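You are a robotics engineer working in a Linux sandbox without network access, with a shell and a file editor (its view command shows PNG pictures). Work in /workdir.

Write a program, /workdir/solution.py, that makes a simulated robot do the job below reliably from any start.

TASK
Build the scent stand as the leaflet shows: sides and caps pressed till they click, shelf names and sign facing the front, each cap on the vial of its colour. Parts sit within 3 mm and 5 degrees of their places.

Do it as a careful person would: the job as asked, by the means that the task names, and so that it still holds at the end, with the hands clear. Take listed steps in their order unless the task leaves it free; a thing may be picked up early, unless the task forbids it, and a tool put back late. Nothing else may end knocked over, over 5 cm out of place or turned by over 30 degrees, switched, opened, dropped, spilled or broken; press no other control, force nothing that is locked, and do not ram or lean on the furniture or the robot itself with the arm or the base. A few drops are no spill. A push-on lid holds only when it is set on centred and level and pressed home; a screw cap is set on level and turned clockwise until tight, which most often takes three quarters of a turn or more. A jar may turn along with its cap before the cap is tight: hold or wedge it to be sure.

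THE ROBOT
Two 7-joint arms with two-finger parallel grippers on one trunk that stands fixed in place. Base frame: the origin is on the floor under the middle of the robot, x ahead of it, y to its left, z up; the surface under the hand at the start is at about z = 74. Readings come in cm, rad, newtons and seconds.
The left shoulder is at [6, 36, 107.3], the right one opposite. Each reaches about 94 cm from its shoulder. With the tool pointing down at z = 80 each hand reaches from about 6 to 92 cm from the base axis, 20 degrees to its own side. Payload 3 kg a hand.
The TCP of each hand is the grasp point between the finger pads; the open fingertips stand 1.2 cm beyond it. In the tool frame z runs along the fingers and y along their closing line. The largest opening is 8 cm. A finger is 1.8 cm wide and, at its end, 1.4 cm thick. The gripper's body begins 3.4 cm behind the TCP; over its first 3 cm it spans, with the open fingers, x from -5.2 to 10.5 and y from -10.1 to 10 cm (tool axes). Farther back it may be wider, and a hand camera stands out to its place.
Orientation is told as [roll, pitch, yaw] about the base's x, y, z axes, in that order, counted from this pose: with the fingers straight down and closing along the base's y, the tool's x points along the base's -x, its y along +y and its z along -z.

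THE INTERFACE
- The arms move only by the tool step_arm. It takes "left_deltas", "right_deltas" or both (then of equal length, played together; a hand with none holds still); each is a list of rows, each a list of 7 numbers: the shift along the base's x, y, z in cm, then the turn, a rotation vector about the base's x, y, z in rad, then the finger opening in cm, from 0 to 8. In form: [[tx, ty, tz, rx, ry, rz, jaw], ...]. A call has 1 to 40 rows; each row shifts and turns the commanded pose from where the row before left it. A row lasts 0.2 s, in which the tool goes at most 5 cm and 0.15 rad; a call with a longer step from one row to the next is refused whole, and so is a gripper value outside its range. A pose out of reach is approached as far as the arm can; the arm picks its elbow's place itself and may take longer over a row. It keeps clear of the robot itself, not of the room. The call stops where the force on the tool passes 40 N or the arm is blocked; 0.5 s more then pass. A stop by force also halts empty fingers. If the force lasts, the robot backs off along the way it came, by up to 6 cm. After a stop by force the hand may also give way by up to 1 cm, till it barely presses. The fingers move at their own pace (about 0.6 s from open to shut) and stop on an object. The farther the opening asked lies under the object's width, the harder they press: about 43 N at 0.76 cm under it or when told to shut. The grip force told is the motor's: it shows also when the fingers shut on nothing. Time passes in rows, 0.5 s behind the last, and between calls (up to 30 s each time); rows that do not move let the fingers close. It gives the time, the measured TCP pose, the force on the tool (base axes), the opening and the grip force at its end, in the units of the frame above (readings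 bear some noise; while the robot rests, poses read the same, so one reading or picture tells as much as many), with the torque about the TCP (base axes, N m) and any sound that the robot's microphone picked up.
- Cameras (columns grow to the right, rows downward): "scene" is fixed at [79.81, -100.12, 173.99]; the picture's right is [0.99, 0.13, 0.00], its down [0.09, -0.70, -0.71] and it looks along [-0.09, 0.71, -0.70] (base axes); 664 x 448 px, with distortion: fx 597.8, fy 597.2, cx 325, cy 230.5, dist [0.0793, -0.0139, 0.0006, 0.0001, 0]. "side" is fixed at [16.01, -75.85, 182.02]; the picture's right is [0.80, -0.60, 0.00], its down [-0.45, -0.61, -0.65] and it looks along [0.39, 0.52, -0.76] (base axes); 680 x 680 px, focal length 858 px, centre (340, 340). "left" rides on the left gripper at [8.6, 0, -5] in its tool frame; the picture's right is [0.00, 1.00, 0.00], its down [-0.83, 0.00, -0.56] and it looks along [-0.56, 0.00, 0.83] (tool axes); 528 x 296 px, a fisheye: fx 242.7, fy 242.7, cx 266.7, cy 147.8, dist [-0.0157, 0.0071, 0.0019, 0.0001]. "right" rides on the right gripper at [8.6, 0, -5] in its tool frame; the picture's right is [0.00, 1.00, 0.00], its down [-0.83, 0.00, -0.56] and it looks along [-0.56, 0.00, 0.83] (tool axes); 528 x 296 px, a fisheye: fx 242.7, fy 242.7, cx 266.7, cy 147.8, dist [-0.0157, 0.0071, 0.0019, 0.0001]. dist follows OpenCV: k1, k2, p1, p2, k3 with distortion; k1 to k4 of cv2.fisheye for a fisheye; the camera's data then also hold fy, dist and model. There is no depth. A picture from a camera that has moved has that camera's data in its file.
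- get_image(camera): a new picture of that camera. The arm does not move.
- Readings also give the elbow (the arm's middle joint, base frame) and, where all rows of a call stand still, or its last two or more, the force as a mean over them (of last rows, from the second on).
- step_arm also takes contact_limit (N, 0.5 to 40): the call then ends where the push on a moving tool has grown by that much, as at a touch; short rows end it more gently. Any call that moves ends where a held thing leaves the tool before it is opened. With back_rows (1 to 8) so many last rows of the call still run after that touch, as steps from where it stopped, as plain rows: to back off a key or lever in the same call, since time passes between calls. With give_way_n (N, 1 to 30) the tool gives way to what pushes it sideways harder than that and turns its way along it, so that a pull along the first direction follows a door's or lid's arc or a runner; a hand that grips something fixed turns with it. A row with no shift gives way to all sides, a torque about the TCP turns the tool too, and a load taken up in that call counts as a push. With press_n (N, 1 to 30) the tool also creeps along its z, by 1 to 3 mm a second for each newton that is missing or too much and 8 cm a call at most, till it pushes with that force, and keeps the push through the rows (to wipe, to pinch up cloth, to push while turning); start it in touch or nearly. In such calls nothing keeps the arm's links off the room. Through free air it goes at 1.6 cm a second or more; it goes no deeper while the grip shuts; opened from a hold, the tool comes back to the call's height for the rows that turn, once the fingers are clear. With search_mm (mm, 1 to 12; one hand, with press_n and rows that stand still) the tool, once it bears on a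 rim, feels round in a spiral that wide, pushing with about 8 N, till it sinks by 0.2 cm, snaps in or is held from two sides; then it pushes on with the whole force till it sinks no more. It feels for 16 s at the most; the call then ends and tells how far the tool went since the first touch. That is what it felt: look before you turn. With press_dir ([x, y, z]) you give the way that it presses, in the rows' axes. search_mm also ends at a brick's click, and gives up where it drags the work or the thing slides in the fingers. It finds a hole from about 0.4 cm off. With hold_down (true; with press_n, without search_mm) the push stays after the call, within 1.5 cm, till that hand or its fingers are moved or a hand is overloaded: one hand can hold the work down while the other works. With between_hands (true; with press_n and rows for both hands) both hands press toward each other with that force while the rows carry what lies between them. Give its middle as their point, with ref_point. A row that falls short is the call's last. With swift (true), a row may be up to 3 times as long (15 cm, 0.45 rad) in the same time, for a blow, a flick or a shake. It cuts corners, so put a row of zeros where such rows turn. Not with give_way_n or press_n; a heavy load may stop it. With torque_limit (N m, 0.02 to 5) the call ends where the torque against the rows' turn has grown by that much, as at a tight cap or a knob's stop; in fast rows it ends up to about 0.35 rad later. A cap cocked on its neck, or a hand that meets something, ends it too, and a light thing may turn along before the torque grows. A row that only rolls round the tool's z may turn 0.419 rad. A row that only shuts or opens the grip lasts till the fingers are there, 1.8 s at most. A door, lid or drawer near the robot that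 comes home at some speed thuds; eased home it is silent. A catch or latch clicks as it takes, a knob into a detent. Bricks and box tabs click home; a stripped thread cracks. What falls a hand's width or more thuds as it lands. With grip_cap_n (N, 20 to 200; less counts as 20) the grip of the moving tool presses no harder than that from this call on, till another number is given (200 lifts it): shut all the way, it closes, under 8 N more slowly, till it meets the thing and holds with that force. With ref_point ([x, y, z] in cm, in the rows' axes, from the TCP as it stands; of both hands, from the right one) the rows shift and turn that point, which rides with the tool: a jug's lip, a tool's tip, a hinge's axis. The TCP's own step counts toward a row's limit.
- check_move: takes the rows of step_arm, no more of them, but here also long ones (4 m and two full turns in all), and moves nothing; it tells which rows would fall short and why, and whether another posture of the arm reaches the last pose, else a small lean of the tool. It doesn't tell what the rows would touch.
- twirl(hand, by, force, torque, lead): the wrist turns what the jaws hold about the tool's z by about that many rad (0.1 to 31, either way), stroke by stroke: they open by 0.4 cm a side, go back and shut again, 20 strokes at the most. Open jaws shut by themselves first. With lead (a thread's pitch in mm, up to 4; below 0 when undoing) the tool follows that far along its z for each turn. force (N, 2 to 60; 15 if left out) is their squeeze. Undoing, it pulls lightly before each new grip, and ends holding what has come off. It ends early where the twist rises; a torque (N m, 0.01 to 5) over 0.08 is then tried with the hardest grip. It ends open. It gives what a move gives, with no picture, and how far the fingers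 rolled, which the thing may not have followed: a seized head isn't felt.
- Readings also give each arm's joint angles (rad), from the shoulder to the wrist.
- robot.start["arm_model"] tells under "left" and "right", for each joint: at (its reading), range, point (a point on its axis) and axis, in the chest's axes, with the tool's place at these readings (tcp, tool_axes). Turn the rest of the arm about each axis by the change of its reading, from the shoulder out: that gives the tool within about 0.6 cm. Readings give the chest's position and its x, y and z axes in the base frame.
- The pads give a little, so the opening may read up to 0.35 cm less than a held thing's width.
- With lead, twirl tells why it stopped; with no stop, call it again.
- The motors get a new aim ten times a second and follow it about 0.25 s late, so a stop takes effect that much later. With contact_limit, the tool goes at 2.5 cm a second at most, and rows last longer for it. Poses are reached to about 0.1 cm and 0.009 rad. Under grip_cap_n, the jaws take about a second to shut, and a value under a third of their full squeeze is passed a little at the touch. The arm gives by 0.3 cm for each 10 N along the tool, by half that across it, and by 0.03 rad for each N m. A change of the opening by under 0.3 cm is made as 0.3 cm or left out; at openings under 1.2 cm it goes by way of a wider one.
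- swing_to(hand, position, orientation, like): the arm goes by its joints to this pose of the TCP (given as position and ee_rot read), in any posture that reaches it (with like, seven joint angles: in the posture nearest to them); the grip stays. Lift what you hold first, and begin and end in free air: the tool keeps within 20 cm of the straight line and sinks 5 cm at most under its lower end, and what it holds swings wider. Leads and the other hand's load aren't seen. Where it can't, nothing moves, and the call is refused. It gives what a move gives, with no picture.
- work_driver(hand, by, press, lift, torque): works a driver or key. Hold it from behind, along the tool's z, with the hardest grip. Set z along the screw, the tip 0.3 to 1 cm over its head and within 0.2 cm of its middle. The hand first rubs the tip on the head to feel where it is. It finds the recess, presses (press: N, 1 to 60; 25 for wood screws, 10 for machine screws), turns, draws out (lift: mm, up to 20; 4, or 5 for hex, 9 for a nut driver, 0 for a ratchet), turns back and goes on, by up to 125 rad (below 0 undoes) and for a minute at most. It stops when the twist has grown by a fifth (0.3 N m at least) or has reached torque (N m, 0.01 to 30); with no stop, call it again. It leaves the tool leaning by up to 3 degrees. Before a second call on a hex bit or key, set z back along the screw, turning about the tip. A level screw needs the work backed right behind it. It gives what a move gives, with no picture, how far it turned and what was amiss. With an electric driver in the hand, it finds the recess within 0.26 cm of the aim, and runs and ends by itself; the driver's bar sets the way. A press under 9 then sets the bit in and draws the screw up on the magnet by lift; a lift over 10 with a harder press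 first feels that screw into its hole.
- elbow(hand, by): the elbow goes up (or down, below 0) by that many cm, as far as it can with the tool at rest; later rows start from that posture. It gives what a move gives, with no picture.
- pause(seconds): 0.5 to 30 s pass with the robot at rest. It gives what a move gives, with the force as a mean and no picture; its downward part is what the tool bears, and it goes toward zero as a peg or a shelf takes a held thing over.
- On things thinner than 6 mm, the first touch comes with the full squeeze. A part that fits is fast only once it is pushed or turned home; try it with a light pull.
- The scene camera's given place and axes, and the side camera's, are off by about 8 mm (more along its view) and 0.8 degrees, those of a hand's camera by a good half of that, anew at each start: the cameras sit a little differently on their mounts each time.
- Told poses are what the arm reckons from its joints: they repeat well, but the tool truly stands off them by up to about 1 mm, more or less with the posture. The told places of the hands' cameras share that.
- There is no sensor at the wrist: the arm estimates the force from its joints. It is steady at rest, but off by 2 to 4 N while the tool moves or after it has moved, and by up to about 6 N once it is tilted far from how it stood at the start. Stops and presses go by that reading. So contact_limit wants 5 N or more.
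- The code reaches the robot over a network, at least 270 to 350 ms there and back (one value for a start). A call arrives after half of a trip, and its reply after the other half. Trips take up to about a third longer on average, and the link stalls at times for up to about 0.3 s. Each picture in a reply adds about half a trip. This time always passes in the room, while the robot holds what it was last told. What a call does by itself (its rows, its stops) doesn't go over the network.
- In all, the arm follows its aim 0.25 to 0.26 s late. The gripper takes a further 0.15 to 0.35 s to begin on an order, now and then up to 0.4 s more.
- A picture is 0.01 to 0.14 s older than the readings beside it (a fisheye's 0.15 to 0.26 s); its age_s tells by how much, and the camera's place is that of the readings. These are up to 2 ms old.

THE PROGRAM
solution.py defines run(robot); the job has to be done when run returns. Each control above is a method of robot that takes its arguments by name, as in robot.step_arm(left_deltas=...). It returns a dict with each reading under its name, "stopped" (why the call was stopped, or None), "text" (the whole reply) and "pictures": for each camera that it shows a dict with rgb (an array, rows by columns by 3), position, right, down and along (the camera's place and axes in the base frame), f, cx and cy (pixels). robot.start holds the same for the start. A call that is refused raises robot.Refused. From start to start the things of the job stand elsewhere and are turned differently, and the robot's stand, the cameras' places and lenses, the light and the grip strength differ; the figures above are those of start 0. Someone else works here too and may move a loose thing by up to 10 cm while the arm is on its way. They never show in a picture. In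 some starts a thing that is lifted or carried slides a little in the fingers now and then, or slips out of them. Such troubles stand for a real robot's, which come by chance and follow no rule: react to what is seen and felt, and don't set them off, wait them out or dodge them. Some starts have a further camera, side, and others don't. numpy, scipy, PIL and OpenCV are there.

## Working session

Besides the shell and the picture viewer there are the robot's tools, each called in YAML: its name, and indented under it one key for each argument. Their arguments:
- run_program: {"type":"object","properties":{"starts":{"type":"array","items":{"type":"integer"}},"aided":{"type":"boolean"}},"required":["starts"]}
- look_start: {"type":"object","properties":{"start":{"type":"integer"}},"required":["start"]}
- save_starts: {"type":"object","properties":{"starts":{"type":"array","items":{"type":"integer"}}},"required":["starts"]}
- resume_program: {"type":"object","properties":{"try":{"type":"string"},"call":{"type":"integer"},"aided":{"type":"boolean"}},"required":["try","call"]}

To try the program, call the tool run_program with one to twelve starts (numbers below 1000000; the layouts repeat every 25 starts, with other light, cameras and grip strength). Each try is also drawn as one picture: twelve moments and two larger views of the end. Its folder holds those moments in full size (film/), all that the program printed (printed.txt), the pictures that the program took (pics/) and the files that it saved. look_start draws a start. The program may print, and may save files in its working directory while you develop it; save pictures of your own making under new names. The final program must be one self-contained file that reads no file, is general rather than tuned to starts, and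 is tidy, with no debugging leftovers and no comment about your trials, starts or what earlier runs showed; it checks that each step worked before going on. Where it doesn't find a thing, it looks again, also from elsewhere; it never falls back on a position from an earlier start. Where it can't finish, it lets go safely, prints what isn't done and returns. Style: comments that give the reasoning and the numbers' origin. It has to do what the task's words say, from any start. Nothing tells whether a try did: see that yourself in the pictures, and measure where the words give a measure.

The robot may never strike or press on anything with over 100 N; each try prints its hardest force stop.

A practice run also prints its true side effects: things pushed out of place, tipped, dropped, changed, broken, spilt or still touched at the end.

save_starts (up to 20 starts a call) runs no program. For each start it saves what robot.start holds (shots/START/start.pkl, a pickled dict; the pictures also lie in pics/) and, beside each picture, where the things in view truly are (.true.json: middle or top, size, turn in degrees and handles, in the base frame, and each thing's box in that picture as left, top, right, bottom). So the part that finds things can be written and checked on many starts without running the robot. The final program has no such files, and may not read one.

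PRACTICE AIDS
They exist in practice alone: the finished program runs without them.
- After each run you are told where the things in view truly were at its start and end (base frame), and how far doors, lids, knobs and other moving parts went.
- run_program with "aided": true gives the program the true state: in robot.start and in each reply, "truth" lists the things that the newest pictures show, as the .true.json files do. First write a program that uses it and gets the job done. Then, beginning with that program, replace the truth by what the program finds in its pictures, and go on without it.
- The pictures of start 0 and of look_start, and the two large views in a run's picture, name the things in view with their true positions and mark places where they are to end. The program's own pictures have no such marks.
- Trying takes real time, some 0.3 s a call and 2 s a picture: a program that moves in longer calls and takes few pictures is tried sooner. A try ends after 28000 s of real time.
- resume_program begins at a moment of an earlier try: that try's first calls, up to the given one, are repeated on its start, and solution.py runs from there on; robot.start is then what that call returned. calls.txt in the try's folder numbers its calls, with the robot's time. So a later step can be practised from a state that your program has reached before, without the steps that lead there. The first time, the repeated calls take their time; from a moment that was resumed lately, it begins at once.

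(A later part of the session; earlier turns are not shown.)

```bash
cd /workdir; cat src/30_sight.py src/35_finder.py
```

```text
# ---------------------------------------------------------------------------
# Sight: pictures of the hand cameras, and fitting the parts' edges to them
# ---------------------------------------------------------------------------

# Tones of the parts, measured against the table's so that light and colour cast drop out: ranges of
# hue (degrees in the plane of log red/green and log blue/green), saturation (the distance in that
# plane) and log brightness.
TONES = {'red': ((-14, 10), (0.5, 2.0), (-2.0, 0.4)),
         'orange': ((-55, -21), (0.5, 1.6), (-1.9, 0.4)),
         'yellow': ((-98, -70), (0.45, 2.0), (-1.7, 0.7)),
         'green': ((-168, -112), (0.22, 1.5), (-2.1, 0.4)),
         'blue': ((102, 152), (0.28, 1.3), (-2.0, 0.4)),
         'purple': ((45, 85), (0.28, 1.3), (-1.9, 0.5)),
         'pink': ((0, 43), (0.16, 0.6), (-1.0, 0.8)),
         'brown': ((-46, -15), (0.17, 0.62), (-1.7, 0.0)),
         'beech': ((-72, -47), (0.17, 0.85), (-1.4, 0.6)),
         'glass': ((-45, 12), (0.25, 1.1), (-4.0, -1.2)),
         'cream': ((-200, 200), (-1, 0.22), (0.12, 2.0)),
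         'black': ((-200, 200), (-1, 0.2), (-4.0, -1.2)),
         'sheen': ((-200, 200), (-1, 0.14), (-4.0, -0.25))}  # black that mirrors the ceiling
TONE_BLUR = (8, 0.1, 0.12)  # the ranges fade out over this much

# All that the arms reach of the table.
AREA = np.array([[18.0, -66.0], [104.0, 66.0]])


def plane(area, z, step):
    """A grid of points over an area, at one height."""
    x, y = np.meshgrid(*(np.arange(low, high + 1e-6, step) for low, high in area.T), indexing='ij')
    return np.stack([x, y, z + 0 * x], axis=-1)


def unhidden(eye, points, things):
    """Which points are seen from `eye` past all the things."""
    seen = np.ones(len(points), bool)
    sights = unit(points - eye)
    for thing in things:
        toward, into = thing.middle - eye, inverse(thing.pose)
        near = seen & (toward @ toward - np.maximum(sights @ toward, 0) ** 2 < thing.shape.radius ** 2)
        if near.any():
            seen[near] = ~thing.shape.hides(apply(into, eye), apply(into, points[near]))
    return seen


class View:
    """One picture of a hand camera."""

    FIELD = 250  # px from the centre; beyond it the fisheye's picture darkens

    def __init__(self, arm, picture, tool, opening):
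        self.arm, self.tool = arm, tool
        self.wobble = np.eye(4)  # error of this one reading of the arm's pose
        self.focal = np.array([picture['f'], picture['fy']])
        self.centre = np.array([picture['cx'], picture['cy']])
        self.distortion = [*picture['dist'][::-1], 1]
        self.rgb = cv2.GaussianBlur(picture['rgb'].astype(np.float32), (0, 0), 0.5)
        self.size = np.array(self.rgb.shape[1::-1])
        self.usable = np.zeros(self.rgb.shape[:2], np.uint8)
        cv2.circle(self.usable, tuple(int(c) for c in self.size // 2), self.FIELD, 1, -1)
        self.usable[:4] = self.usable[-4:] = 0
        for (low, high), mirror in itertools.product(finger_boxes(opening), ((1, 1, 1), (1, -1, 1))):
            ticks = [np.linspace(a - 0.1, b + 0.1, 3) for a, b in zip(low, high)]
            self.paint(self.usable, apply(tool, np.array(list(itertools.product(*ticks))) * mirror), 0)
        self.likenesses = {}

    @property
    def camera(self):
        return self.tool @ self.arm.told_mount @ self.arm.mount @ self.wobble

    def project(self, points):
        local = apply(inverse(self.camera), points)
        radial = np.hypot(local[..., 0], local[..., 1]) + 1e-9
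        angle = np.minimum(np.arctan2(radial, local[..., 2]), 1.4)  # beyond this all is out of the picture
        scale = angle * np.polyval(self.distortion, angle ** 2) / radial
        return local[..., :2] * scale[..., None] * self.focal + self.centre

    def paint(self, image, points, value):
        """Fill the outline that a convex set of points has in the picture."""
        cv2.fillConvexPoly(image, cv2.convexHull(np.round(self.project(points)).astype(np.int32)), value)

    def covered(self, things):
        mask = np.zeros_like(self.usable)
        for thing in things:
            for corners in thing.shape.hulls:
                self.paint(mask, apply(thing.pose, corners), 1)
        return mask

    def at(self, image, pixels):
        """Values of an image at the nearest pixels; its border stands for all outside."""
        columns, rows = np.moveaxis(np.clip(np.round(pixels), 0, self.size - 1).astype(int), -1, 0)
        return image[rows, columns]

    @cached_property
    def logs(self):
        """Log red/green, log blue/green and log brightness; 10 levels are added to calm the dark."""
        red, green, blue = np.moveaxis(np.log(self.rgb + 10), 2, 0)
        return np.dstack([red - green, blue - green, np.log(self.rgb.mean(axis=2) + 10)])

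    @cached_property
    def tones(self):
        """Hue, saturation and brightness of each pixel, against the table's.

        The table is the commonest of the nearly grey colours.  Its brightness is taken locally, for the shadows.
        """
        inside = np.zeros_like(self.usable)
        self.paint(inside, plane(AREA * (1, 0.75) + [[12, 0], [-12, 0]], TABLE, 4).reshape(-1, 3), 1)
        inside &= self.usable
        chroma, bright = self.logs[..., :2], self.logs[..., 2]
        counts, reds, blues = np.histogram2d(*chroma[(inside > 0) & (bright > 4)].T, (24, 32), [[-0.12, 0.12], [-0.3, 0.02]])
        red, blue = np.unravel_index(ndimage.gaussian_filter(counts, 1.5).argmax(), counts.shape)
        chroma = chroma - np.float32([reds[red:red + 2].mean(), blues[blue:blue + 2].mean()])
        saturation = np.linalg.norm(chroma, axis=2)
        table = np.float32(inside * (saturation < 0.05) * (bright > 3.8)) + 1e-6
        usual = np.average(bright, weights=table)
        local = (cv2.blur(table * bright, (91, 91)) + 0.02 * usual) / (cv2.blur(table, (91, 91)) + 0.02)
        return np.degrees(np.arctan2(chroma[..., 1], chroma[..., 0])), saturation, bright - local

    @cached_property
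    def plain(self):
        """Pixels that are grey and even, like the bare table."""
        _, saturation, bright = self.tones
        spread = cv2.morphologyEx(cv2.GaussianBlur(bright, (0, 0), 0.8), cv2.MORPH_GRADIENT, np.ones((5, 5), np.uint8))
        return (cv2.blur(saturation, (3, 3)) < 0.08) & (spread < 0.2) & (bright > -0.9)

    def likeness(self, tone):
        """How well each pixel has one of the TONES, from 0 to 1."""
        if tone not in self.likenesses:
            self.likenesses[tone] = np.prod([np.clip(0.5 + np.minimum(value - low, high - value) / blur, 0, 1)
                                             for value, (low, high), blur in zip(self.tones, TONES[tone], TONE_BLUR)], axis=0)
        return self.likenesses[tone]

    def shows(self, points, things):
        """Which points are in the picture, with neither the fingers nor one of the things before them."""
        shown = self.at(self.usable, self.project(points)) > 0
        shown[shown] = unhidden(self.camera[:3, 3], points[shown], things)
        return shown

    def edge_samples(self, things):
        """Points on the things' visible edges that have no parallel edge so near that the two would blur.

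        Gives the points, the edges' normals in the picture, and the index of each point's thing.
        """
        parts = []
        for index, thing in enumerate(things):
            points, tangents, numbers = thing.shape.outline(apply(inverse(thing.pose), self.camera[:3, 3]))
            parts.append((apply(thing.pose, points), tangents @ thing.pose[:3, :3].T, numbers + 1000 * index))
        points, tangents, numbers = (np.concatenate(part) for part in zip(*parts))
        shown = self.shows(points, things)
        points, tangents, numbers = points[shown], tangents[shown], numbers[shown]
        pixels = self.project(points)
        normals = unit(self.project(points + 0.01 * tangents) - pixels)[:, ::-1] * (-1, 1)
        first, second = cKDTree(pixels).query_pairs(6, output_type='ndarray').T
        close = ((numbers[first] != numbers[second])
                 & (np.abs((normals[first] * normals[second]).sum(axis=1)) > 0.8)
                 & (np.abs(((pixels[first] - pixels[second]) * normals[first]).sum(axis=1)) < 2.5))
        alone = np.ones(len(points), bool)
        alone[first[close]] = alone[second[close]] = False
        return points[alone], normals[alone], numbers[alone] // 1000

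    def edge_offsets(self, points, normals, reach):
        """How far along its normal the picture's edge lies from each point (px), and a weight from 0 to 1."""
        steps = np.arange(-reach - 1.5, reach + 1.51, 0.5)
        line = self.project(points)[:, None] + normals[:, None] * steps[:, None]
        profile = 0
        for aside in (-1, 0, 1):
            where = (line + aside * normals[:, None, ::-1] * (-1, 1)).astype(np.float32)
            profile = profile + cv2.remap(self.rgb, where[..., 0], where[..., 1], cv2.INTER_CUBIC) / 3
        slope, steps = np.linalg.norm(profile[:, 4:] - profile[:, :-4], axis=2) / 2, steps[3:-3]
        before, here, after = slope[:, :-2], slope[:, 1:-1], slope[:, 2:]
        peaks = here * (here >= before) * (here > after)
        best = np.arange(len(points)), np.argmax(peaks * np.exp(-(steps / reach) ** 2), axis=1)
        between = 0.25 * (before - after) / np.minimum(before - 2 * here + after, -1e-6)
        # Grain gives slopes of up to 3 levels a pixel; a clear edge has 15 or more.
        return (steps + np.clip(between, -0.5, 0.5))[best], np.clip((peaks[best] - 3) / 12, 0, 1)

    def pull(self, points, normals):
        """How each point's picture moves along its normal as the point moves along x, y and z (px/cm)."""
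        moved = self.project(points[:, None] + 0.01 * np.eye(3)) - self.project(points)[:, None]
        return (moved * normals[:, None]).sum(axis=2) / 0.01


def twist(values):
    return pose(values[:3], turn(values[3:]))


def leverage(pull, points, frame):
    """Change of the edge offsets with the shift and turn of a frame that carries the points."""
    return np.c_[pull @ frame[:3, :3], np.cross(points - frame[:3, 3], pull) @ frame[:3, :3]]


class Body:
    """Things that move as one in a fit, and how far they may: shifts (cm) and turns (rad) in a frame."""

    def __init__(self, things, slack, frame=None):
        self.things, self.slack = things, np.array(slack, float)
        self.frame = pose(things[0].middle) if frame is None else frame
        self.moved = np.zeros(6)
        self.support = self.samples = 0  # share of the edge samples that met an edge, and their number

    def move(self, values):
        motion = self.frame @ twist(values) @ inverse(self.frame)
        for thing in self.things:
            thing.pose = motion @ thing.pose
        self.frame, self.moved = motion @ self.frame, self.moved + values


MOUNT_SLACK = np.repeat([0.5, 0.01], 3)     # as the robot's description gives it
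WOBBLE_SLACK = np.repeat([0.04, 0.0015], 3)


def as_values(matrix):
    return np.r_[matrix[:3, 3], turn_between(np.eye(4), matrix)]


def fit(views, bodies, things, reaches, calibrate=False):
    """Move the bodies till their edges lie on the pictures' edges.

    `things` are all that may be in view.  Each round looks for edges within one of `reaches` (px).
    With `calibrate`, the cameras' mounts are fitted too.
    """
    arms = list({view.arm: None for view in views}) if calibrate else []
    wobbling = views if len(views) > 1 else []
    slack = np.concatenate([body.slack for body in bodies] + [MOUNT_SLACK] * len(arms) + [WOBBLE_SLACK] * len(wobbling))
    block = {item: slice(6 * k, 6 * k + 6) for k, item in enumerate(bodies + arms + wobbling)}
    owner = np.array([next((k for k, body in enumerate(bodies) if thing in body.things), -1) for thing in things])
    for reach in reaches:
        rows = []
        for view in views:
            points, normals, index = view.edge_samples(things)
            points, normals, owners = (values[owner[index] >= 0] for values in (points, normals, owner[index]))
            if not len(points):
                continue
            pull = view.pull(points, normals)
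            change = np.zeros((len(points), len(slack)))
            for k in np.unique(owners):
                change[owners == k, block[bodies[k]]] = leverage(pull[owners == k], points[owners == k], bodies[k].frame)
            for item in {view, view.arm} & block.keys():
                change[:, block[item]] = -leverage(pull, points, view.camera)
            rows.append((change, *view.edge_offsets(points, normals, reach), owners))
        if not rows:
            return
        change, offsets, strengths, owners = (np.concatenate(part) for part in zip(*rows))
        gone = np.concatenate([body.moved for body in bodies] + [as_values(arm.mount) for arm in arms]
                              + [as_values(view.wobble) for view in wobbling])
        step = np.zeros(len(slack))
        for _ in range(5):  # least squares, reweighted so that stray edges count for little
            errors = offsets - change @ step
            weighted = change.T * (strengths / (1 + (errors / (0.3 * reach)) ** 2) ** 2)
            step = np.linalg.solve(weighted @ change + np.diag(slack ** -2), weighted @ offsets - gone / slack ** 2)
        for k, body in enumerate(bodies):
            body.move(step[block[body]])
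            body.samples = int((owners == k).sum())
            body.support = ((np.abs(errors) < 1) & (strengths > 0.1) & (owners == k)).sum() / max(body.samples, 1)
        for arm in arms:
            arm.mount = arm.mount @ twist(step[block[arm]])
        for view in wobbling:
            view.wobble = view.wobble @ twist(step[block[view]])


# ---------------------------------------------------------------------------
# Finding the parts
# ---------------------------------------------------------------------------

class Room:
    """What the pictures show besides the kit: where the table is, and what else stands on it."""

    HEIGHTS = np.arange(1.5, 21, 1.5)  # above the table; higher up the gripper is clear of all

    def __init__(self, views):
        self.grid = plane(AREA, TABLE, 1)
        votes = np.array([self.votes(view, view.plain, self.grid) for view in views]).sum(axis=0)
        patches, _ = ndimage.label(ndimage.binary_opening(votes[0] > 0.55 * votes[1], np.ones((3, 3))))
        largest = patches == np.argmax(np.bincount(patches.ravel())[1:]) + 1
        table = np.zeros(largest.shape, np.uint8)
        cv2.fillConvexPoly(table, cv2.convexHull(np.argwhere(largest)[:, ::-1].astype(np.int32)), 1)
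        table = np.maximum.accumulate(table, axis=0)  # things hide its back, which is out of reach
        self.inland = ndimage.distance_transform_edt(np.pad(table, ((1, 0), (0, 0))))[1:]
        self.cells = self.grid[self.inland > 5][:, None] + self.HEIGHTS[:, None] * UP
        self.counts = np.zeros((2, *self.cells.shape[:2]), int)
        self.clutter = self.grid[..., 2].copy()  # height of what is not of the kit

    @staticmethod
    def votes(view, mask, points):
        pixels = view.project(points)
        seen = view.at(view.usable, pixels) > 0
        return np.array([seen & (view.at(mask, pixels) > 0), seen])

    def over_table(self, points, margin=2):
        cells = np.clip(np.round(points[..., :2] - AREA[0]).astype(int), 0, np.array(self.inland.shape) - 1)
        return self.inland[cells[..., 0], cells[..., 1]] > margin

    def carve(self, views, things):
        """Space is empty where the bare table or a part of the kit is seen through it."""
        for view in views:
            kit = cv2.dilate(view.covered(things), np.ones((7, 7)))
            clear = cv2.morphologyEx(kit | view.plain, cv2.MORPH_CLOSE, np.ones((3, 3)))
            self.counts += self.votes(view, cv2.erode(clear, np.ones((5, 5))), self.cells)
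        clear, seen = self.counts
        filled = (seen > 0) & (clear < np.minimum(2, 0.5 * seen))
        filled = np.minimum.accumulate(filled, axis=1)  # nothing floats
        self.clutter[self.inland > 5] = TABLE + (filled * self.HEIGHTS).max(axis=1)


ON_TABLE = (1.0, 1.0, 0.005, 0.0005, 0.0005, 0.1)  # slack of a thing that rests flat


def guesses(shape, rest, views, room, others, area, count):
    """Poses at which a shape best matches its colour in the views; `rest` says which way up it lies.

    Every point inside a solid has its colour from wherever it is seen, and points around it do not.
    So level slices through the views are compared with slices through the shape.
    """
    step = 0.5
    skin = apply(rest, shape.skin)
    middle = (skin.min(axis=0) + skin.max(axis=0)) / 2 * (1, 1, 0)
    reach = step * np.ceil((np.linalg.norm((skin - middle)[:, :2], axis=1).max() + 2) / step)
    upright_and_round = not shape.boxes and abs(rest[2, 2]) > 0.9
    yaws = [0] if upright_and_round else np.arange(0, 180 if shape.mark else 360, 6)
    placings = [pose(axes=about('z', yaw)) @ shifted(rest, -middle) for yaw in yaws]
    bottom, top = max(TABLE, skin[:, 2].min()), skin[:, 2].max()
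    layers = int(np.clip(np.ceil((top - bottom) / 2), 1, 4))
    images = [np.max([view.likeness(tone) * (1 if tone == shape.tone else 0.5) for tone in set(shape.tones)], axis=0)
              for view in views]
    masks = [view.usable > view.covered([other for other in others if other.shape.tone == shape.tone]) for view in views]
    scores = 0
    for z in bottom + (top - bottom) * (np.arange(layers) + 0.6) / layers:
        grid, total, seen = plane(area, z, step), 0, 0.5
        for view, image, mask in zip(views, images, masks):
            pixels = view.project(grid)
            usable = view.at(mask, pixels)
            total, seen = total + usable * view.at(image, pixels), seen + usable
        patch, matches = plane(np.array([[-reach] * 2, [reach] * 2]), z, step), []
        for placing in placings:
            distance = shape.distance(apply(inverse(placing), patch))
            inside, around = distance < 0.15, (distance > 0.6) & (distance < 2)
            kernel = inside / max(inside.sum(), 1) - 0.8 * around / max(around.sum(), 1)
            matches.append(cv2.filter2D(np.float32(total / seen), -1, kernel, borderType=cv2.BORDER_CONSTANT))
        scores = scores + np.array(matches) / layers
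    scores *= room.over_table(grid)
    peaks = np.argwhere((scores > 0.08) & (scores == ndimage.maximum_filter(scores, (9, 7, 7), mode='wrap')))
    peaks = peaks[np.argsort(-scores[tuple(peaks.T)])[:count]]
    return [shifted(placings[k], grid[i, j] * (1, 1, 0)) for k, i, j in peaks]


def colour_match(thing, views, things):
    """The share of a thing's visible skin that has its colour."""
    shape = thing.shape
    coloured = shape.tones == shape.tone
    points, normals = apply(thing.pose, shape.skin[coloured]), shape.normals[coloured] @ thing.pose[:3, :3].T
    total, weights = 0, 1e-6
    for view in views:
        toward = view.camera[:3, 3] - points
        facing = (unit(toward) * normals).sum(axis=1)
        shown = facing > 0.3
        shown[shown] = view.shows(points[shown], things)
        # Each point counts by its size in the picture; tops count most, as they have the best light.
        weight = facing / (toward ** 2).sum(axis=1) * (1 + 3 * np.maximum(normals[:, 2], 0))
        total += weight[shown] @ view.at(view.likeness(shape.tone), view.project(points[shown]))
        weights += weight[shown].sum()
    return total / weights


def overlap(thing, others):
    """Whether a thing lies inside one of the others, by more than a fit could be off."""
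    core = apply(thing.pose, thing.shape.skin - 0.35 * thing.shape.normals)
    return any((other.shape.distance(apply(inverse(other.pose), core)) < -0.2).mean() > 0.08 for other in others)


def search(thing, views, room, others, rests, area=AREA, slack=ON_TABLE, count=5):
    """Set a thing's pose to the best that colours and edges give; return how good it is, from 0 to 1."""
    best, things = (0, None), others + [thing]
    for rest in rests:
        for thing.pose in guesses(thing.shape, rest, views, room, others, area, count):
            body = Body([thing], slack)
            fit(views, [body], things, (8, 5, 3))
            if not overlap(thing, others):
                quality = body.support * np.sqrt(colour_match(thing, views, things))
                best = max(best, (quality, thing.pose), key=lambda pair: pair[0])
    quality, thing.pose = best
    return quality


def mark_contrast(thing, views, things):
    """How much the brightness varies along the place of a thing's mark, and how well that place is seen."""
    low, high, normal = thing.shape.mark
    lines = np.linspace(low, high, 4)
    points = np.stack(np.broadcast_arrays(spaced(low[0], high[0], 0.2), lines[:, 1:2], lines[:, 2:]), axis=-1)
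    points, contrasts, weights = apply(thing.pose, points), [0], [1e-6]
    for view in views:
        toward = view.camera[:3, 3] - points.mean(axis=(0, 1))
        sharpness = unit(toward) @ thing.pose[:3, :3] @ normal * view.focal[0] / np.linalg.norm(toward)  # px/cm
        shown = view.shows(points.reshape(-1, 3), things).reshape(points.shape[:2]).all(axis=0)
        if sharpness > 2.5 and shown.mean() > 0.7:
            bright = view.at(view.logs[..., 2], view.project(points[:, shown])).mean(axis=0)
            contrasts.append(np.std(bright - ndimage.gaussian_filter1d(bright, 12)))
            weights.append(sharpness ** 2)
    return np.average(contrasts, weights=weights), np.sqrt(max(weights))
```

```bash
cd /workdir; cat src/50_arm.py src/60_planner.py
```

```text
# ---------------------------------------------------------------------------
# The arms
# ---------------------------------------------------------------------------

class Trouble(Exception):
    """A step did not work; the message says how."""


class Link:
    """The robot, with its latest readings."""

    def __init__(self, robot):
        self.robot = robot
        self.readings = robot.start

    def call(self, control, **arguments):
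        try:
            self.readings = getattr(self.robot, control)(**arguments)
        except self.robot.Refused as refusal:
            raise Trouble(f'the robot refused a move ({refusal})')
        return self.readings


Posture = namedtuple('Posture', 'spare roll bend wrist elbow')


class Arm:
    """One arm: what it can reach, and straight moves of its tool."""

    ROW_SHIFT, ROW_TURN = 4.5, 0.14  # per row; the robot allows 5 cm and 0.15 rad
    ROWS = 40                        # per call

    def __init__(self, link, side):
        self.link, self.side = link, side
        self.sign = 1 if side == 'left' else -1
        self.aim, self.jaw = self.pose, 8.0  # as last commanded
        self.load = self.hold = None         # what the hand holds, and its pose in the tool frame
        start = link.robot.start
        picture = start['pictures'][side]
        axes = Rotation.from_matrix(np.c_[picture['right'], picture['down'], picture['along']]).as_matrix()
        self.told_mount = inverse(self.pose) @ pose(picture['position'], axes)
        self.sight = unit(self.told_mount[:3, 2] - 0.1 * self.told_mount[:3, 1])  # a little away from the fingers
        self.mount = np.eye(4)  # where the camera truly sits, seen from its told place
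        model = start['arm_model'][side]
        points, axes = np.array(model['point']), np.array(model['axis'])
        self.shoulder = points[0] + start['chest position']
        self.upper = np.linalg.norm(points[3] - points[0])
        self.fore = np.linalg.norm(points[4] - points[3])
        # The forearm's roll axis passes the elbow at an angle.
        self.fore_skew = np.arccos(abs(unit(points[4] - points[3]) @ axes[4]))
        told = np.array(model['tool_axes'])
        hand = told @ (np.array(model['tcp']) - points[4])  # from the wrist to the TCP, in tool axes
        self.hand_length, self.hand_offset = hand[2], np.hypot(*hand[:2])
        # The roll is the angle, about the tool's z, from the wrist's offset to the tool's -x.
        roll = np.arctan2(hand[1], -hand[0])
        sense = np.sign(axes[6] @ told[2])
        self.roll_range = np.sort(roll + sense * (np.array(model['range'][6]) - model['at'][6]))
        self.roll_of = lambda joints: roll + sense * (joints[6] - model['at'][6])

    def reading(self, name):
        return self.link.readings[f'{self.side}_{name}']

    @property
    def pose(self):
        return pose(self.reading('position'), Rotation.from_euler('xyz', self.reading('ee_rot')).as_matrix() @ FINGERS_DOWN)

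    def posture(self, poses):
        """The elbow-up posture for each of an array of tool poses.

        It gives the reach to spare (cm), the tool's roll on the last joint (rad), the bend between
        forearm and tool (rad), and the places of wrist and elbow.
        """
        x, y, z, tcp = (poses[..., :3, k] for k in range(4))
        forearm = unit(tcp - self.shoulder) - 0.3 * UP
        for _ in range(6):
            offset = unit(forearm - z * (forearm * z).sum(axis=-1, keepdims=True))
            wrist = tcp - self.hand_length * z - self.hand_offset * offset
            span = np.linalg.norm(wrist - self.shoulder, axis=-1, keepdims=True)
            outward = (wrist - self.shoulder) / span
            upward = unit(UP - outward * outward[..., 2:])
            droop = np.arccos(np.clip((span ** 2 + self.fore ** 2 - self.upper ** 2) / (2 * span * self.fore), -1, 1))
            forearm = outward * np.cos(droop + self.fore_skew) - upward * np.sin(droop + self.fore_skew)
        elbow = wrist - self.fore * (outward * np.cos(droop) - upward * np.sin(droop))
        roll = np.arctan2((offset * y).sum(axis=-1), -(offset * x).sum(axis=-1))
        middle = self.roll_range.mean()
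        roll = middle + (roll - middle + np.pi) % (2 * np.pi) - np.pi
        bend = np.arccos(np.clip((forearm * z).sum(axis=-1), -1, 1))
        return Posture(self.upper + self.fore - span[..., 0], roll, bend, wrist, elbow)

    def ease(self, poses):
        """How well each tool pose is within the arm's range: below 0 it is not, from 1 on with ease."""
        posture = self.posture(poses)
        to_stop = np.minimum(posture.roll - self.roll_range[0], self.roll_range[1] - posture.roll)
        span = self.upper + self.fore - posture.spare
        return np.min([(posture.spare - 0.6) / 3,     # a stretched arm is neither accurate nor fast
                       (span - 27) / 8,               # nor can it fold up further
                       (to_stop - 0.1) / 0.3,
                       (posture.bend - 0.12) / 0.2,   # the wrist flips where it is straight
                       (2.6 - posture.bend) / 0.3], axis=0)

    def way(self, start, end):
        """Poses along the straight way between two, as a function of the fraction gone.

        The tool rolls the way round that keeps the last joint off its stops.
        """
        axis = np.cross(start[:3, 2], end[:3, 2])
        swing = unit(axis) * np.arctan2(np.linalg.norm(axis), start[:3, 2] @ end[:3, 2])
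        rest = (turn(swing) @ start[:3, :3]).T @ end[:3, :3]
        twist = np.arctan2(rest[1, 0], rest[0, 0])

        def at(fraction):
            axes = turn(swing * fraction) @ start[:3, :3] @ turn(UP * twist * fraction)
            return pose(start[:3, 3] + fraction * (end[:3, 3] - start[:3, 3]), axes)

        rolls = self.posture(np.array([at(fraction) for fraction in np.linspace(0, 1, 9)])).roll
        twist += rolls[-1] - np.unwrap(rolls)[-1]
        return at, np.hypot(np.linalg.norm(swing), twist)

    def rows_to(self, waypoints, pace):
        """Rows that take the commanded pose through the waypoints, easing in and out."""
        legs, start = [], self.aim
        for end in waypoints:
            at, angle = self.way(start, end)
            length = np.linalg.norm(end[:3, 3] - start[:3, 3])
            if length > 0.02 or angle > 0.001:
                legs.append((at, max(length / (pace * self.ROW_SHIFT), angle / self.ROW_TURN)))
                start = end
        poses = [self.aim]
        for at, length in legs:
            count = int(np.ceil(length)) + (length > 2)
            weights = np.ones(count)
            if length > 2:
                weights[[0, -1]] = 0.5
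            poses += [at(fraction) for fraction in np.cumsum(weights) / weights.sum()]
        return [[*(end[:3, 3] - start[:3, 3]), *turn_between(start, end), self.jaw]
                for start, end in zip(poses, poses[1:])], poses[1:]

    def step(self, rows, **options):
        rows = [[float(value) for value in row] for row in rows]
        return self.link.call('step_arm', **{self.side + '_deltas': rows}, **options)

    def go(self, *waypoints, pace=1.0, **options):
        """Move through the waypoints; return why the robot stopped short, or None."""
        rows, poses = self.rows_to(waypoints, pace)
        for first in range(0, len(rows), self.ROWS):
            stopped = self.step(rows[first:first + self.ROWS], **options)['stopped']
            if stopped:
                self.aim = self.pose
                return stopped
            self.aim = poses[min(first + self.ROWS, len(rows)) - 1]
        return None

    def carry_along(self):
        if self.load:
            self.load.pose = self.aim @ self.hold

    def set_jaw(self, opening):
        """Open or shut the fingers, and give the opening that they come to."""
        self.jaw = opening
        self.step([[0] * 6 + [opening]])
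        return self.reading('opening')

    def press(self, force, **options):
        """Push straight down with a force (N), and give what the robot tells of it."""
        reply = self.step([[0] * 6 + [self.jaw]] * 6, press_n=force, press_dir=[0, 0, -1], **options)
        self.aim = self.pose
        return reply['text']

    def looking(self, eye, heading, lean):
        """The tool pose that puts the hand camera at `eye`."""
        axes = tool_axes(heading, lean)
        return pose(eye - axes @ self.told_mount[:3, 3], axes)


# ---------------------------------------------------------------------------
# Planning: which hand takes a part how, and the way there
# ---------------------------------------------------------------------------

class Relief:
    """The height of the highest thing over each spot.  What clears it can also come straight down."""

    STEP = 0.2

    def __init__(self, room, things):
        size = np.round((AREA[1] - AREA[0]) / self.STEP).astype(int) + 1
        heights = np.zeros(size, np.float32)
        solids = [apply(thing.pose, corners) for thing in things for corners in thing.shape.hulls]
        for solid in sorted(solids, key=lambda solid: solid[:, 2].max()):
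            outline = np.round((solid[:, :2] - AREA[0]) / self.STEP).astype(np.int32)[:, ::-1]
            cv2.fillConvexPoly(heights, cv2.convexHull(outline), float(solid[:, 2].max()))
        clutter = cv2.resize(np.float32(room.clutter), tuple(size[::-1]), interpolation=cv2.INTER_NEAREST)
        self.grown = {0: np.maximum(heights, clutter * (clutter > TABLE))}

    def cells(self, points):
        return np.clip(((points[..., :2] - AREA[0]) / self.STEP + 0.5).astype(int), 0, np.array(self.grown[0].shape) - 1)

    def shortfall(self, points, margin):
        """How far each set of points must rise to keep `margin` beside things and half of it above them."""
        if margin not in self.grown:
            width = 2 * int(np.ceil(margin / self.STEP - 0.3)) + 1
            disc = cv2.getStructuringElement(cv2.MORPH_ELLIPSE, (width, width))
            self.grown[margin] = cv2.dilate(self.grown[0], disc) + margin / 2
        cells = self.cells(points)
        return (self.grown[margin][cells[..., 0], cells[..., 1]] - points[..., 2]).max(axis=-1)

    def room_for(self, points, margins):
        """For each set of points, the share of the margins that it keeps."""
        kept = np.ones(len(points), bool)
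        share = np.zeros(len(points))
        for margin in margins:
            kept[kept] = self.shortfall(points[kept], margin) < 0
            share += kept / len(margins)
        return share


def carried(tools, points):
    """Points of the tool frame, for each of an array of tool poses."""
    return np.float32(points) @ np.float32(tools[:, :3, :3]).transpose(0, 2, 1) + np.float32(tools[:, None, :3, 3])


# The tool's pose in the part's frame; the opening to come in with; the part's width there; and
# how good a grip it is, 0 being the best.
Grip = namedtuple('Grip', 'tool opening width flaw')
Plan = namedtuple('Plan', 'score arm grip pick place goal')


def grip(point, back, heading, lean, opening, width, flaw):
    """A grip with `point` of the part on the fingers' middle line, `back` beyond the TCP."""
    axes = tool_axes(heading, lean)
    return Grip(pose(point - back * axes[:, 2], axes), opening, width, flaw)


def grips_for(thing):
    all_round = np.arange(-180, 180, 5)
    if thing.kind == 'side':
        # Best is the third step: it is over the tenon, so a press does not tip the side, and near the
        # middle of its weight.  The second step and the post leave the arm more freedom.
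        return [grip((0, y, z), 0, heading, lean, 3.2, 1.2, flaw)
                for y, z, flaw in ((2.7, 6.8, 0), (-2.4, 3.8, 0.45), (7.8, 12.4, 0.7))
                for heading in (90, -90) for lean in all_round]
    if thing.kind == 'shelf':
        # One finger in each pocket: that holds the long shelf level, and needs no room beside it.
        # The fingers' lowest corner stays 0.12 above the pockets' floors.
        floor = PLANK - POCKET_DEPTH + 0.12
        return [grip((0, 0, floor + 0.45 + 0.9 * np.sin(np.radians(abs(lean)))), FINGERTIP - 0.45, heading, lean,
                     2 * POCKET_X - 1.5, 2 * (POCKET_X - POCKET_RADIUS), (lean / 35) ** 2)
                for heading in (90, -90) for lean in range(-32, 33, 4)]
    if thing.kind == 'sign':
        return [grip((x, 0, z), 0, heading, lean, 3.2, 1.8, 0.15 * (z - 2.4) + (x / 7) ** 2)
                for x in (-6, -3, 0, 3, 6) for z in (2.4, 3.0, 3.6) for heading in (0, 180) for lean in all_round]
    if thing.kind == 'vial':
        return [grip((0, 0, z), back, 0, lean, 4.6, 3.0, 0.15 * (z + back - 3.2))
                for z, back in ((3.0, 0.2), (3.3, 0.3), (3.5, 0.5)) for lean in all_round]
    return [grip((0, 0, CAP_HEIGHT / 2), back, 0, lean, 4.4, 2.7, 0.5 * (back - 0.45))
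            for back in (0.45, 0.6, 0.75, 0.9) for lean in all_round]


class Planner:
    FINGER_MARGINS = (0.15, 0.35, 0.55)     # the fingers' shape is known well,
    BODY_MARGINS = (0.2, 0.4, 0.6, 1.0, 1.6)  # the body's less so
    TRAVEL_MARGIN = 3.0
    STEEPEST = 56  # degrees from the vertical; beyond it the gripper's body meets the table

    def __init__(self, arms, room):
        self.arms, self.room = arms, room

    def stances(self, thing, others, grips, release):
        """For each arm and grip, the best tool pose on the thing and its score; below 0 there is none."""
        spins = np.array([pose(axes=about('z', spin)) for spin in (range(0, 360, 15) if thing.round else [0])])
        tools = thing.pose @ spins @ np.array([grip.tool for grip in grips])[:, None]
        tilt = np.degrees(np.arccos(np.clip(-tools[..., 2, 2], -1, 1)))
        eases = np.array([np.minimum(arm.ease(tools), arm.ease(tools + pose(5 * UP, np.zeros((3, 3))))) for arm in self.arms])
        worth = (tilt < self.STEEPEST) & (np.abs(tools[..., 2, 1]) < 0.13 + 0.5 * (not thing.round)) & (eases.max(axis=0) > 0)
        room = np.full(worth.shape, -1.0)
        if worth.any():
            opening = grips[0].width + 1.0 if release else grips[0].opening
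            fingers, body = carried(tools[worth], finger_points(opening)), carried(tools[worth], BODY_POINTS)
            share = np.minimum(Relief(self.room, others).room_for(fingers, self.FINGER_MARGINS),
                               Relief(self.room, others + [thing]).room_for(body, self.BODY_MARGINS))
            off_table = (fingers[..., 2].min(axis=1) > TABLE + 0.12) & (body[..., 2].min(axis=1) > TABLE + 0.3)
            room[worth] = np.where(off_table & (share > 0), share, -1)
        scores = np.minimum(np.minimum(eases, 1), room)
        merit = np.where(scores > 0, scores + 0.1 * np.minimum(eases, 2) + 0.1 * room - 0.3 * (tilt / 60) ** 2, -1)
        best = merit.argmax(axis=2)
        arm_index, grip_index = np.indices(best.shape)
        return tools[grip_index, best], scores[arm_index, grip_index, best], merit[arm_index, grip_index, best]

    def plan(self, thing, goal, others):
        """The best way to bring a thing to a goal in one grip, or None."""
        grips = grips_for(thing)
        plan = self.join(grips, self.stances(thing, others, grips, False), self.stances(thing.at(goal), others, grips, True))
        return plan and plan._replace(goal=goal)

    def join(self, grips, at_pick, at_place):
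        (picks, pick_scores, pick_merits), (places, place_scores, place_merits) = at_pick, at_place
        scores = np.minimum(pick_scores, place_scores)
        merits = np.where(scores > 0, scores + pick_merits + place_merits - [2 * grip.flaw for grip in grips], -np.inf)
        best = np.unravel_index(merits.argmax(), merits.shape)
        if scores[best] <= 0:
            return None
        return Plan(scores[best], self.arms[best[0]], grips[best[1]], picks[best], places[best], None)

    def staging(self, thing, others, others_then, home):
        """The best way to set a thing down on a free spot, from which it can later go home; or None."""
        grips = grips_for(thing)
        picks, places = self.stances(thing, others, grips, False), self.stances(thing.at(home), others_then, grips, True)
        relief = Relief(self.room, others + others_then + [thing])
        free = ndimage.distance_transform_edt(relief.grown[0] == 0) * Relief.STEP
        open_air = ndimage.distance_transform_edt(relief.grown[0] < TABLE + 5) * Relief.STEP
        spots = plane(np.array([[30, -40], [70, 40]]), TABLE, 2.5).reshape(-1, 3)
        spots = np.array([pose(spot, about('z', yaw)) for spot in spots for yaw in ([0] if thing.round else range(0, 360, 45))])
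        feet = carried(spots, thing.shape.skin[::7])
        cells = tuple(np.moveaxis(relief.cells(feet), -1, 0))
        fits = (free[cells].min(axis=1) > 2) & self.room.over_table(feet, 4).all(axis=1)
        # Roomy spots first, and of those the ones in front of the robot and near the thing's home.
        cost = (np.linalg.norm(spots[:, :2, 3] - (home[:2, 3] + (40, 0)) / 2, axis=1) / 4
                - np.minimum(free[cells].min(axis=1), 5) - np.minimum(open_air[cells].min(axis=1), 12) / 2)
        best = None
        for spot in spots[fits][np.argsort(cost[fits])][:200:3]:
            there = self.join(grips, picks, self.stances(thing.at(spot), others, grips, True))
            onward = there and self.join(grips, self.stances(thing.at(spot), others_then, grips, False), places)
            if onward and (best is None or min(there.score, onward.score) > best.score):
                best = there._replace(score=min(there.score, onward.score), goal=spot)
                if best.score > 0.9 * min(picks[1].max(), places[1].max(), 0.8):
                    break
        return best

    def route(self, arm, goal, things, load):
        """Waypoints that take the tool over everything to `goal`, or to as near above it as is clear."""
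        at, _ = arm.way(arm.aim, goal)
        tools = np.array([at(fraction) for fraction in np.linspace(0, 1, 41)])
        points = carried(tools, np.vstack([BODY_POINTS, finger_points(arm.jaw), load]))
        rise = np.maximum(Relief(self.room, things).shortfall(points, self.TRAVEL_MARGIN),
                          TABLE + self.TRAVEL_MARGIN - points[..., 2].min(axis=1))
        heights = tools[:, 2, 3] + np.maximum(rise, 0)
        corners = [0]
        while corners[-1] < len(tools) - 1:  # a taut string over the heights
            rest = heights[corners[-1] + 1:] - heights[corners[-1]]
            slopes = rest / np.arange(1, len(rest) + 1)
            corners.append(corners[-1] + 1 + np.flatnonzero(slopes > slopes.max() - 0.03)[-1])
        return [shifted(tools[k], (heights[k] - tools[k, 2, 3]) * UP) for k in corners]

    def viewpoint(self, points, things, arms, distances, normal=None, unlike=()):
        """The arm and tool pose that see some points best: near, unhidden, and face on to `normal`.

        The view is kept apart from the earlier views in `unlike`.
        """
        middle, relief = points.mean(axis=0), Relief(self.room, things)
        best = 0, None, None
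        for arm in arms:
            tools = np.array([arm.looking(middle - distance * tool_axes(heading, lean) @ arm.sight, heading, lean)
                              for heading in range(0, 360, 20) for lean in (-25, -10, 5, 20) for distance in distances])
            tools = tools[arm.ease(tools) > 0.6]
            clear = relief.shortfall(carried(tools, np.vstack([BODY_POINTS, finger_points(8)])), self.TRAVEL_MARGIN) < 0
            for tool in tools[clear]:
                eye = apply(tool, arm.told_mount[:3, 3])
                merit = (1 if normal is None else unit(eye - middle) @ normal) / np.linalg.norm(eye - middle)
                for view in unlike:
                    merit *= min(1, np.linalg.norm(turn_between(view.tool, tool)) / 1.8 + 0.05)
                if merit > best[0]:
                    merit *= 0.05 + 0.95 * unhidden(eye, points, things).mean() ** 2
                    best = max(best, (merit, arm, tool), key=lambda option: option[0])
        if best[1] is None:
            raise Trouble('no camera can get a view of it')
        return best[1:]
```

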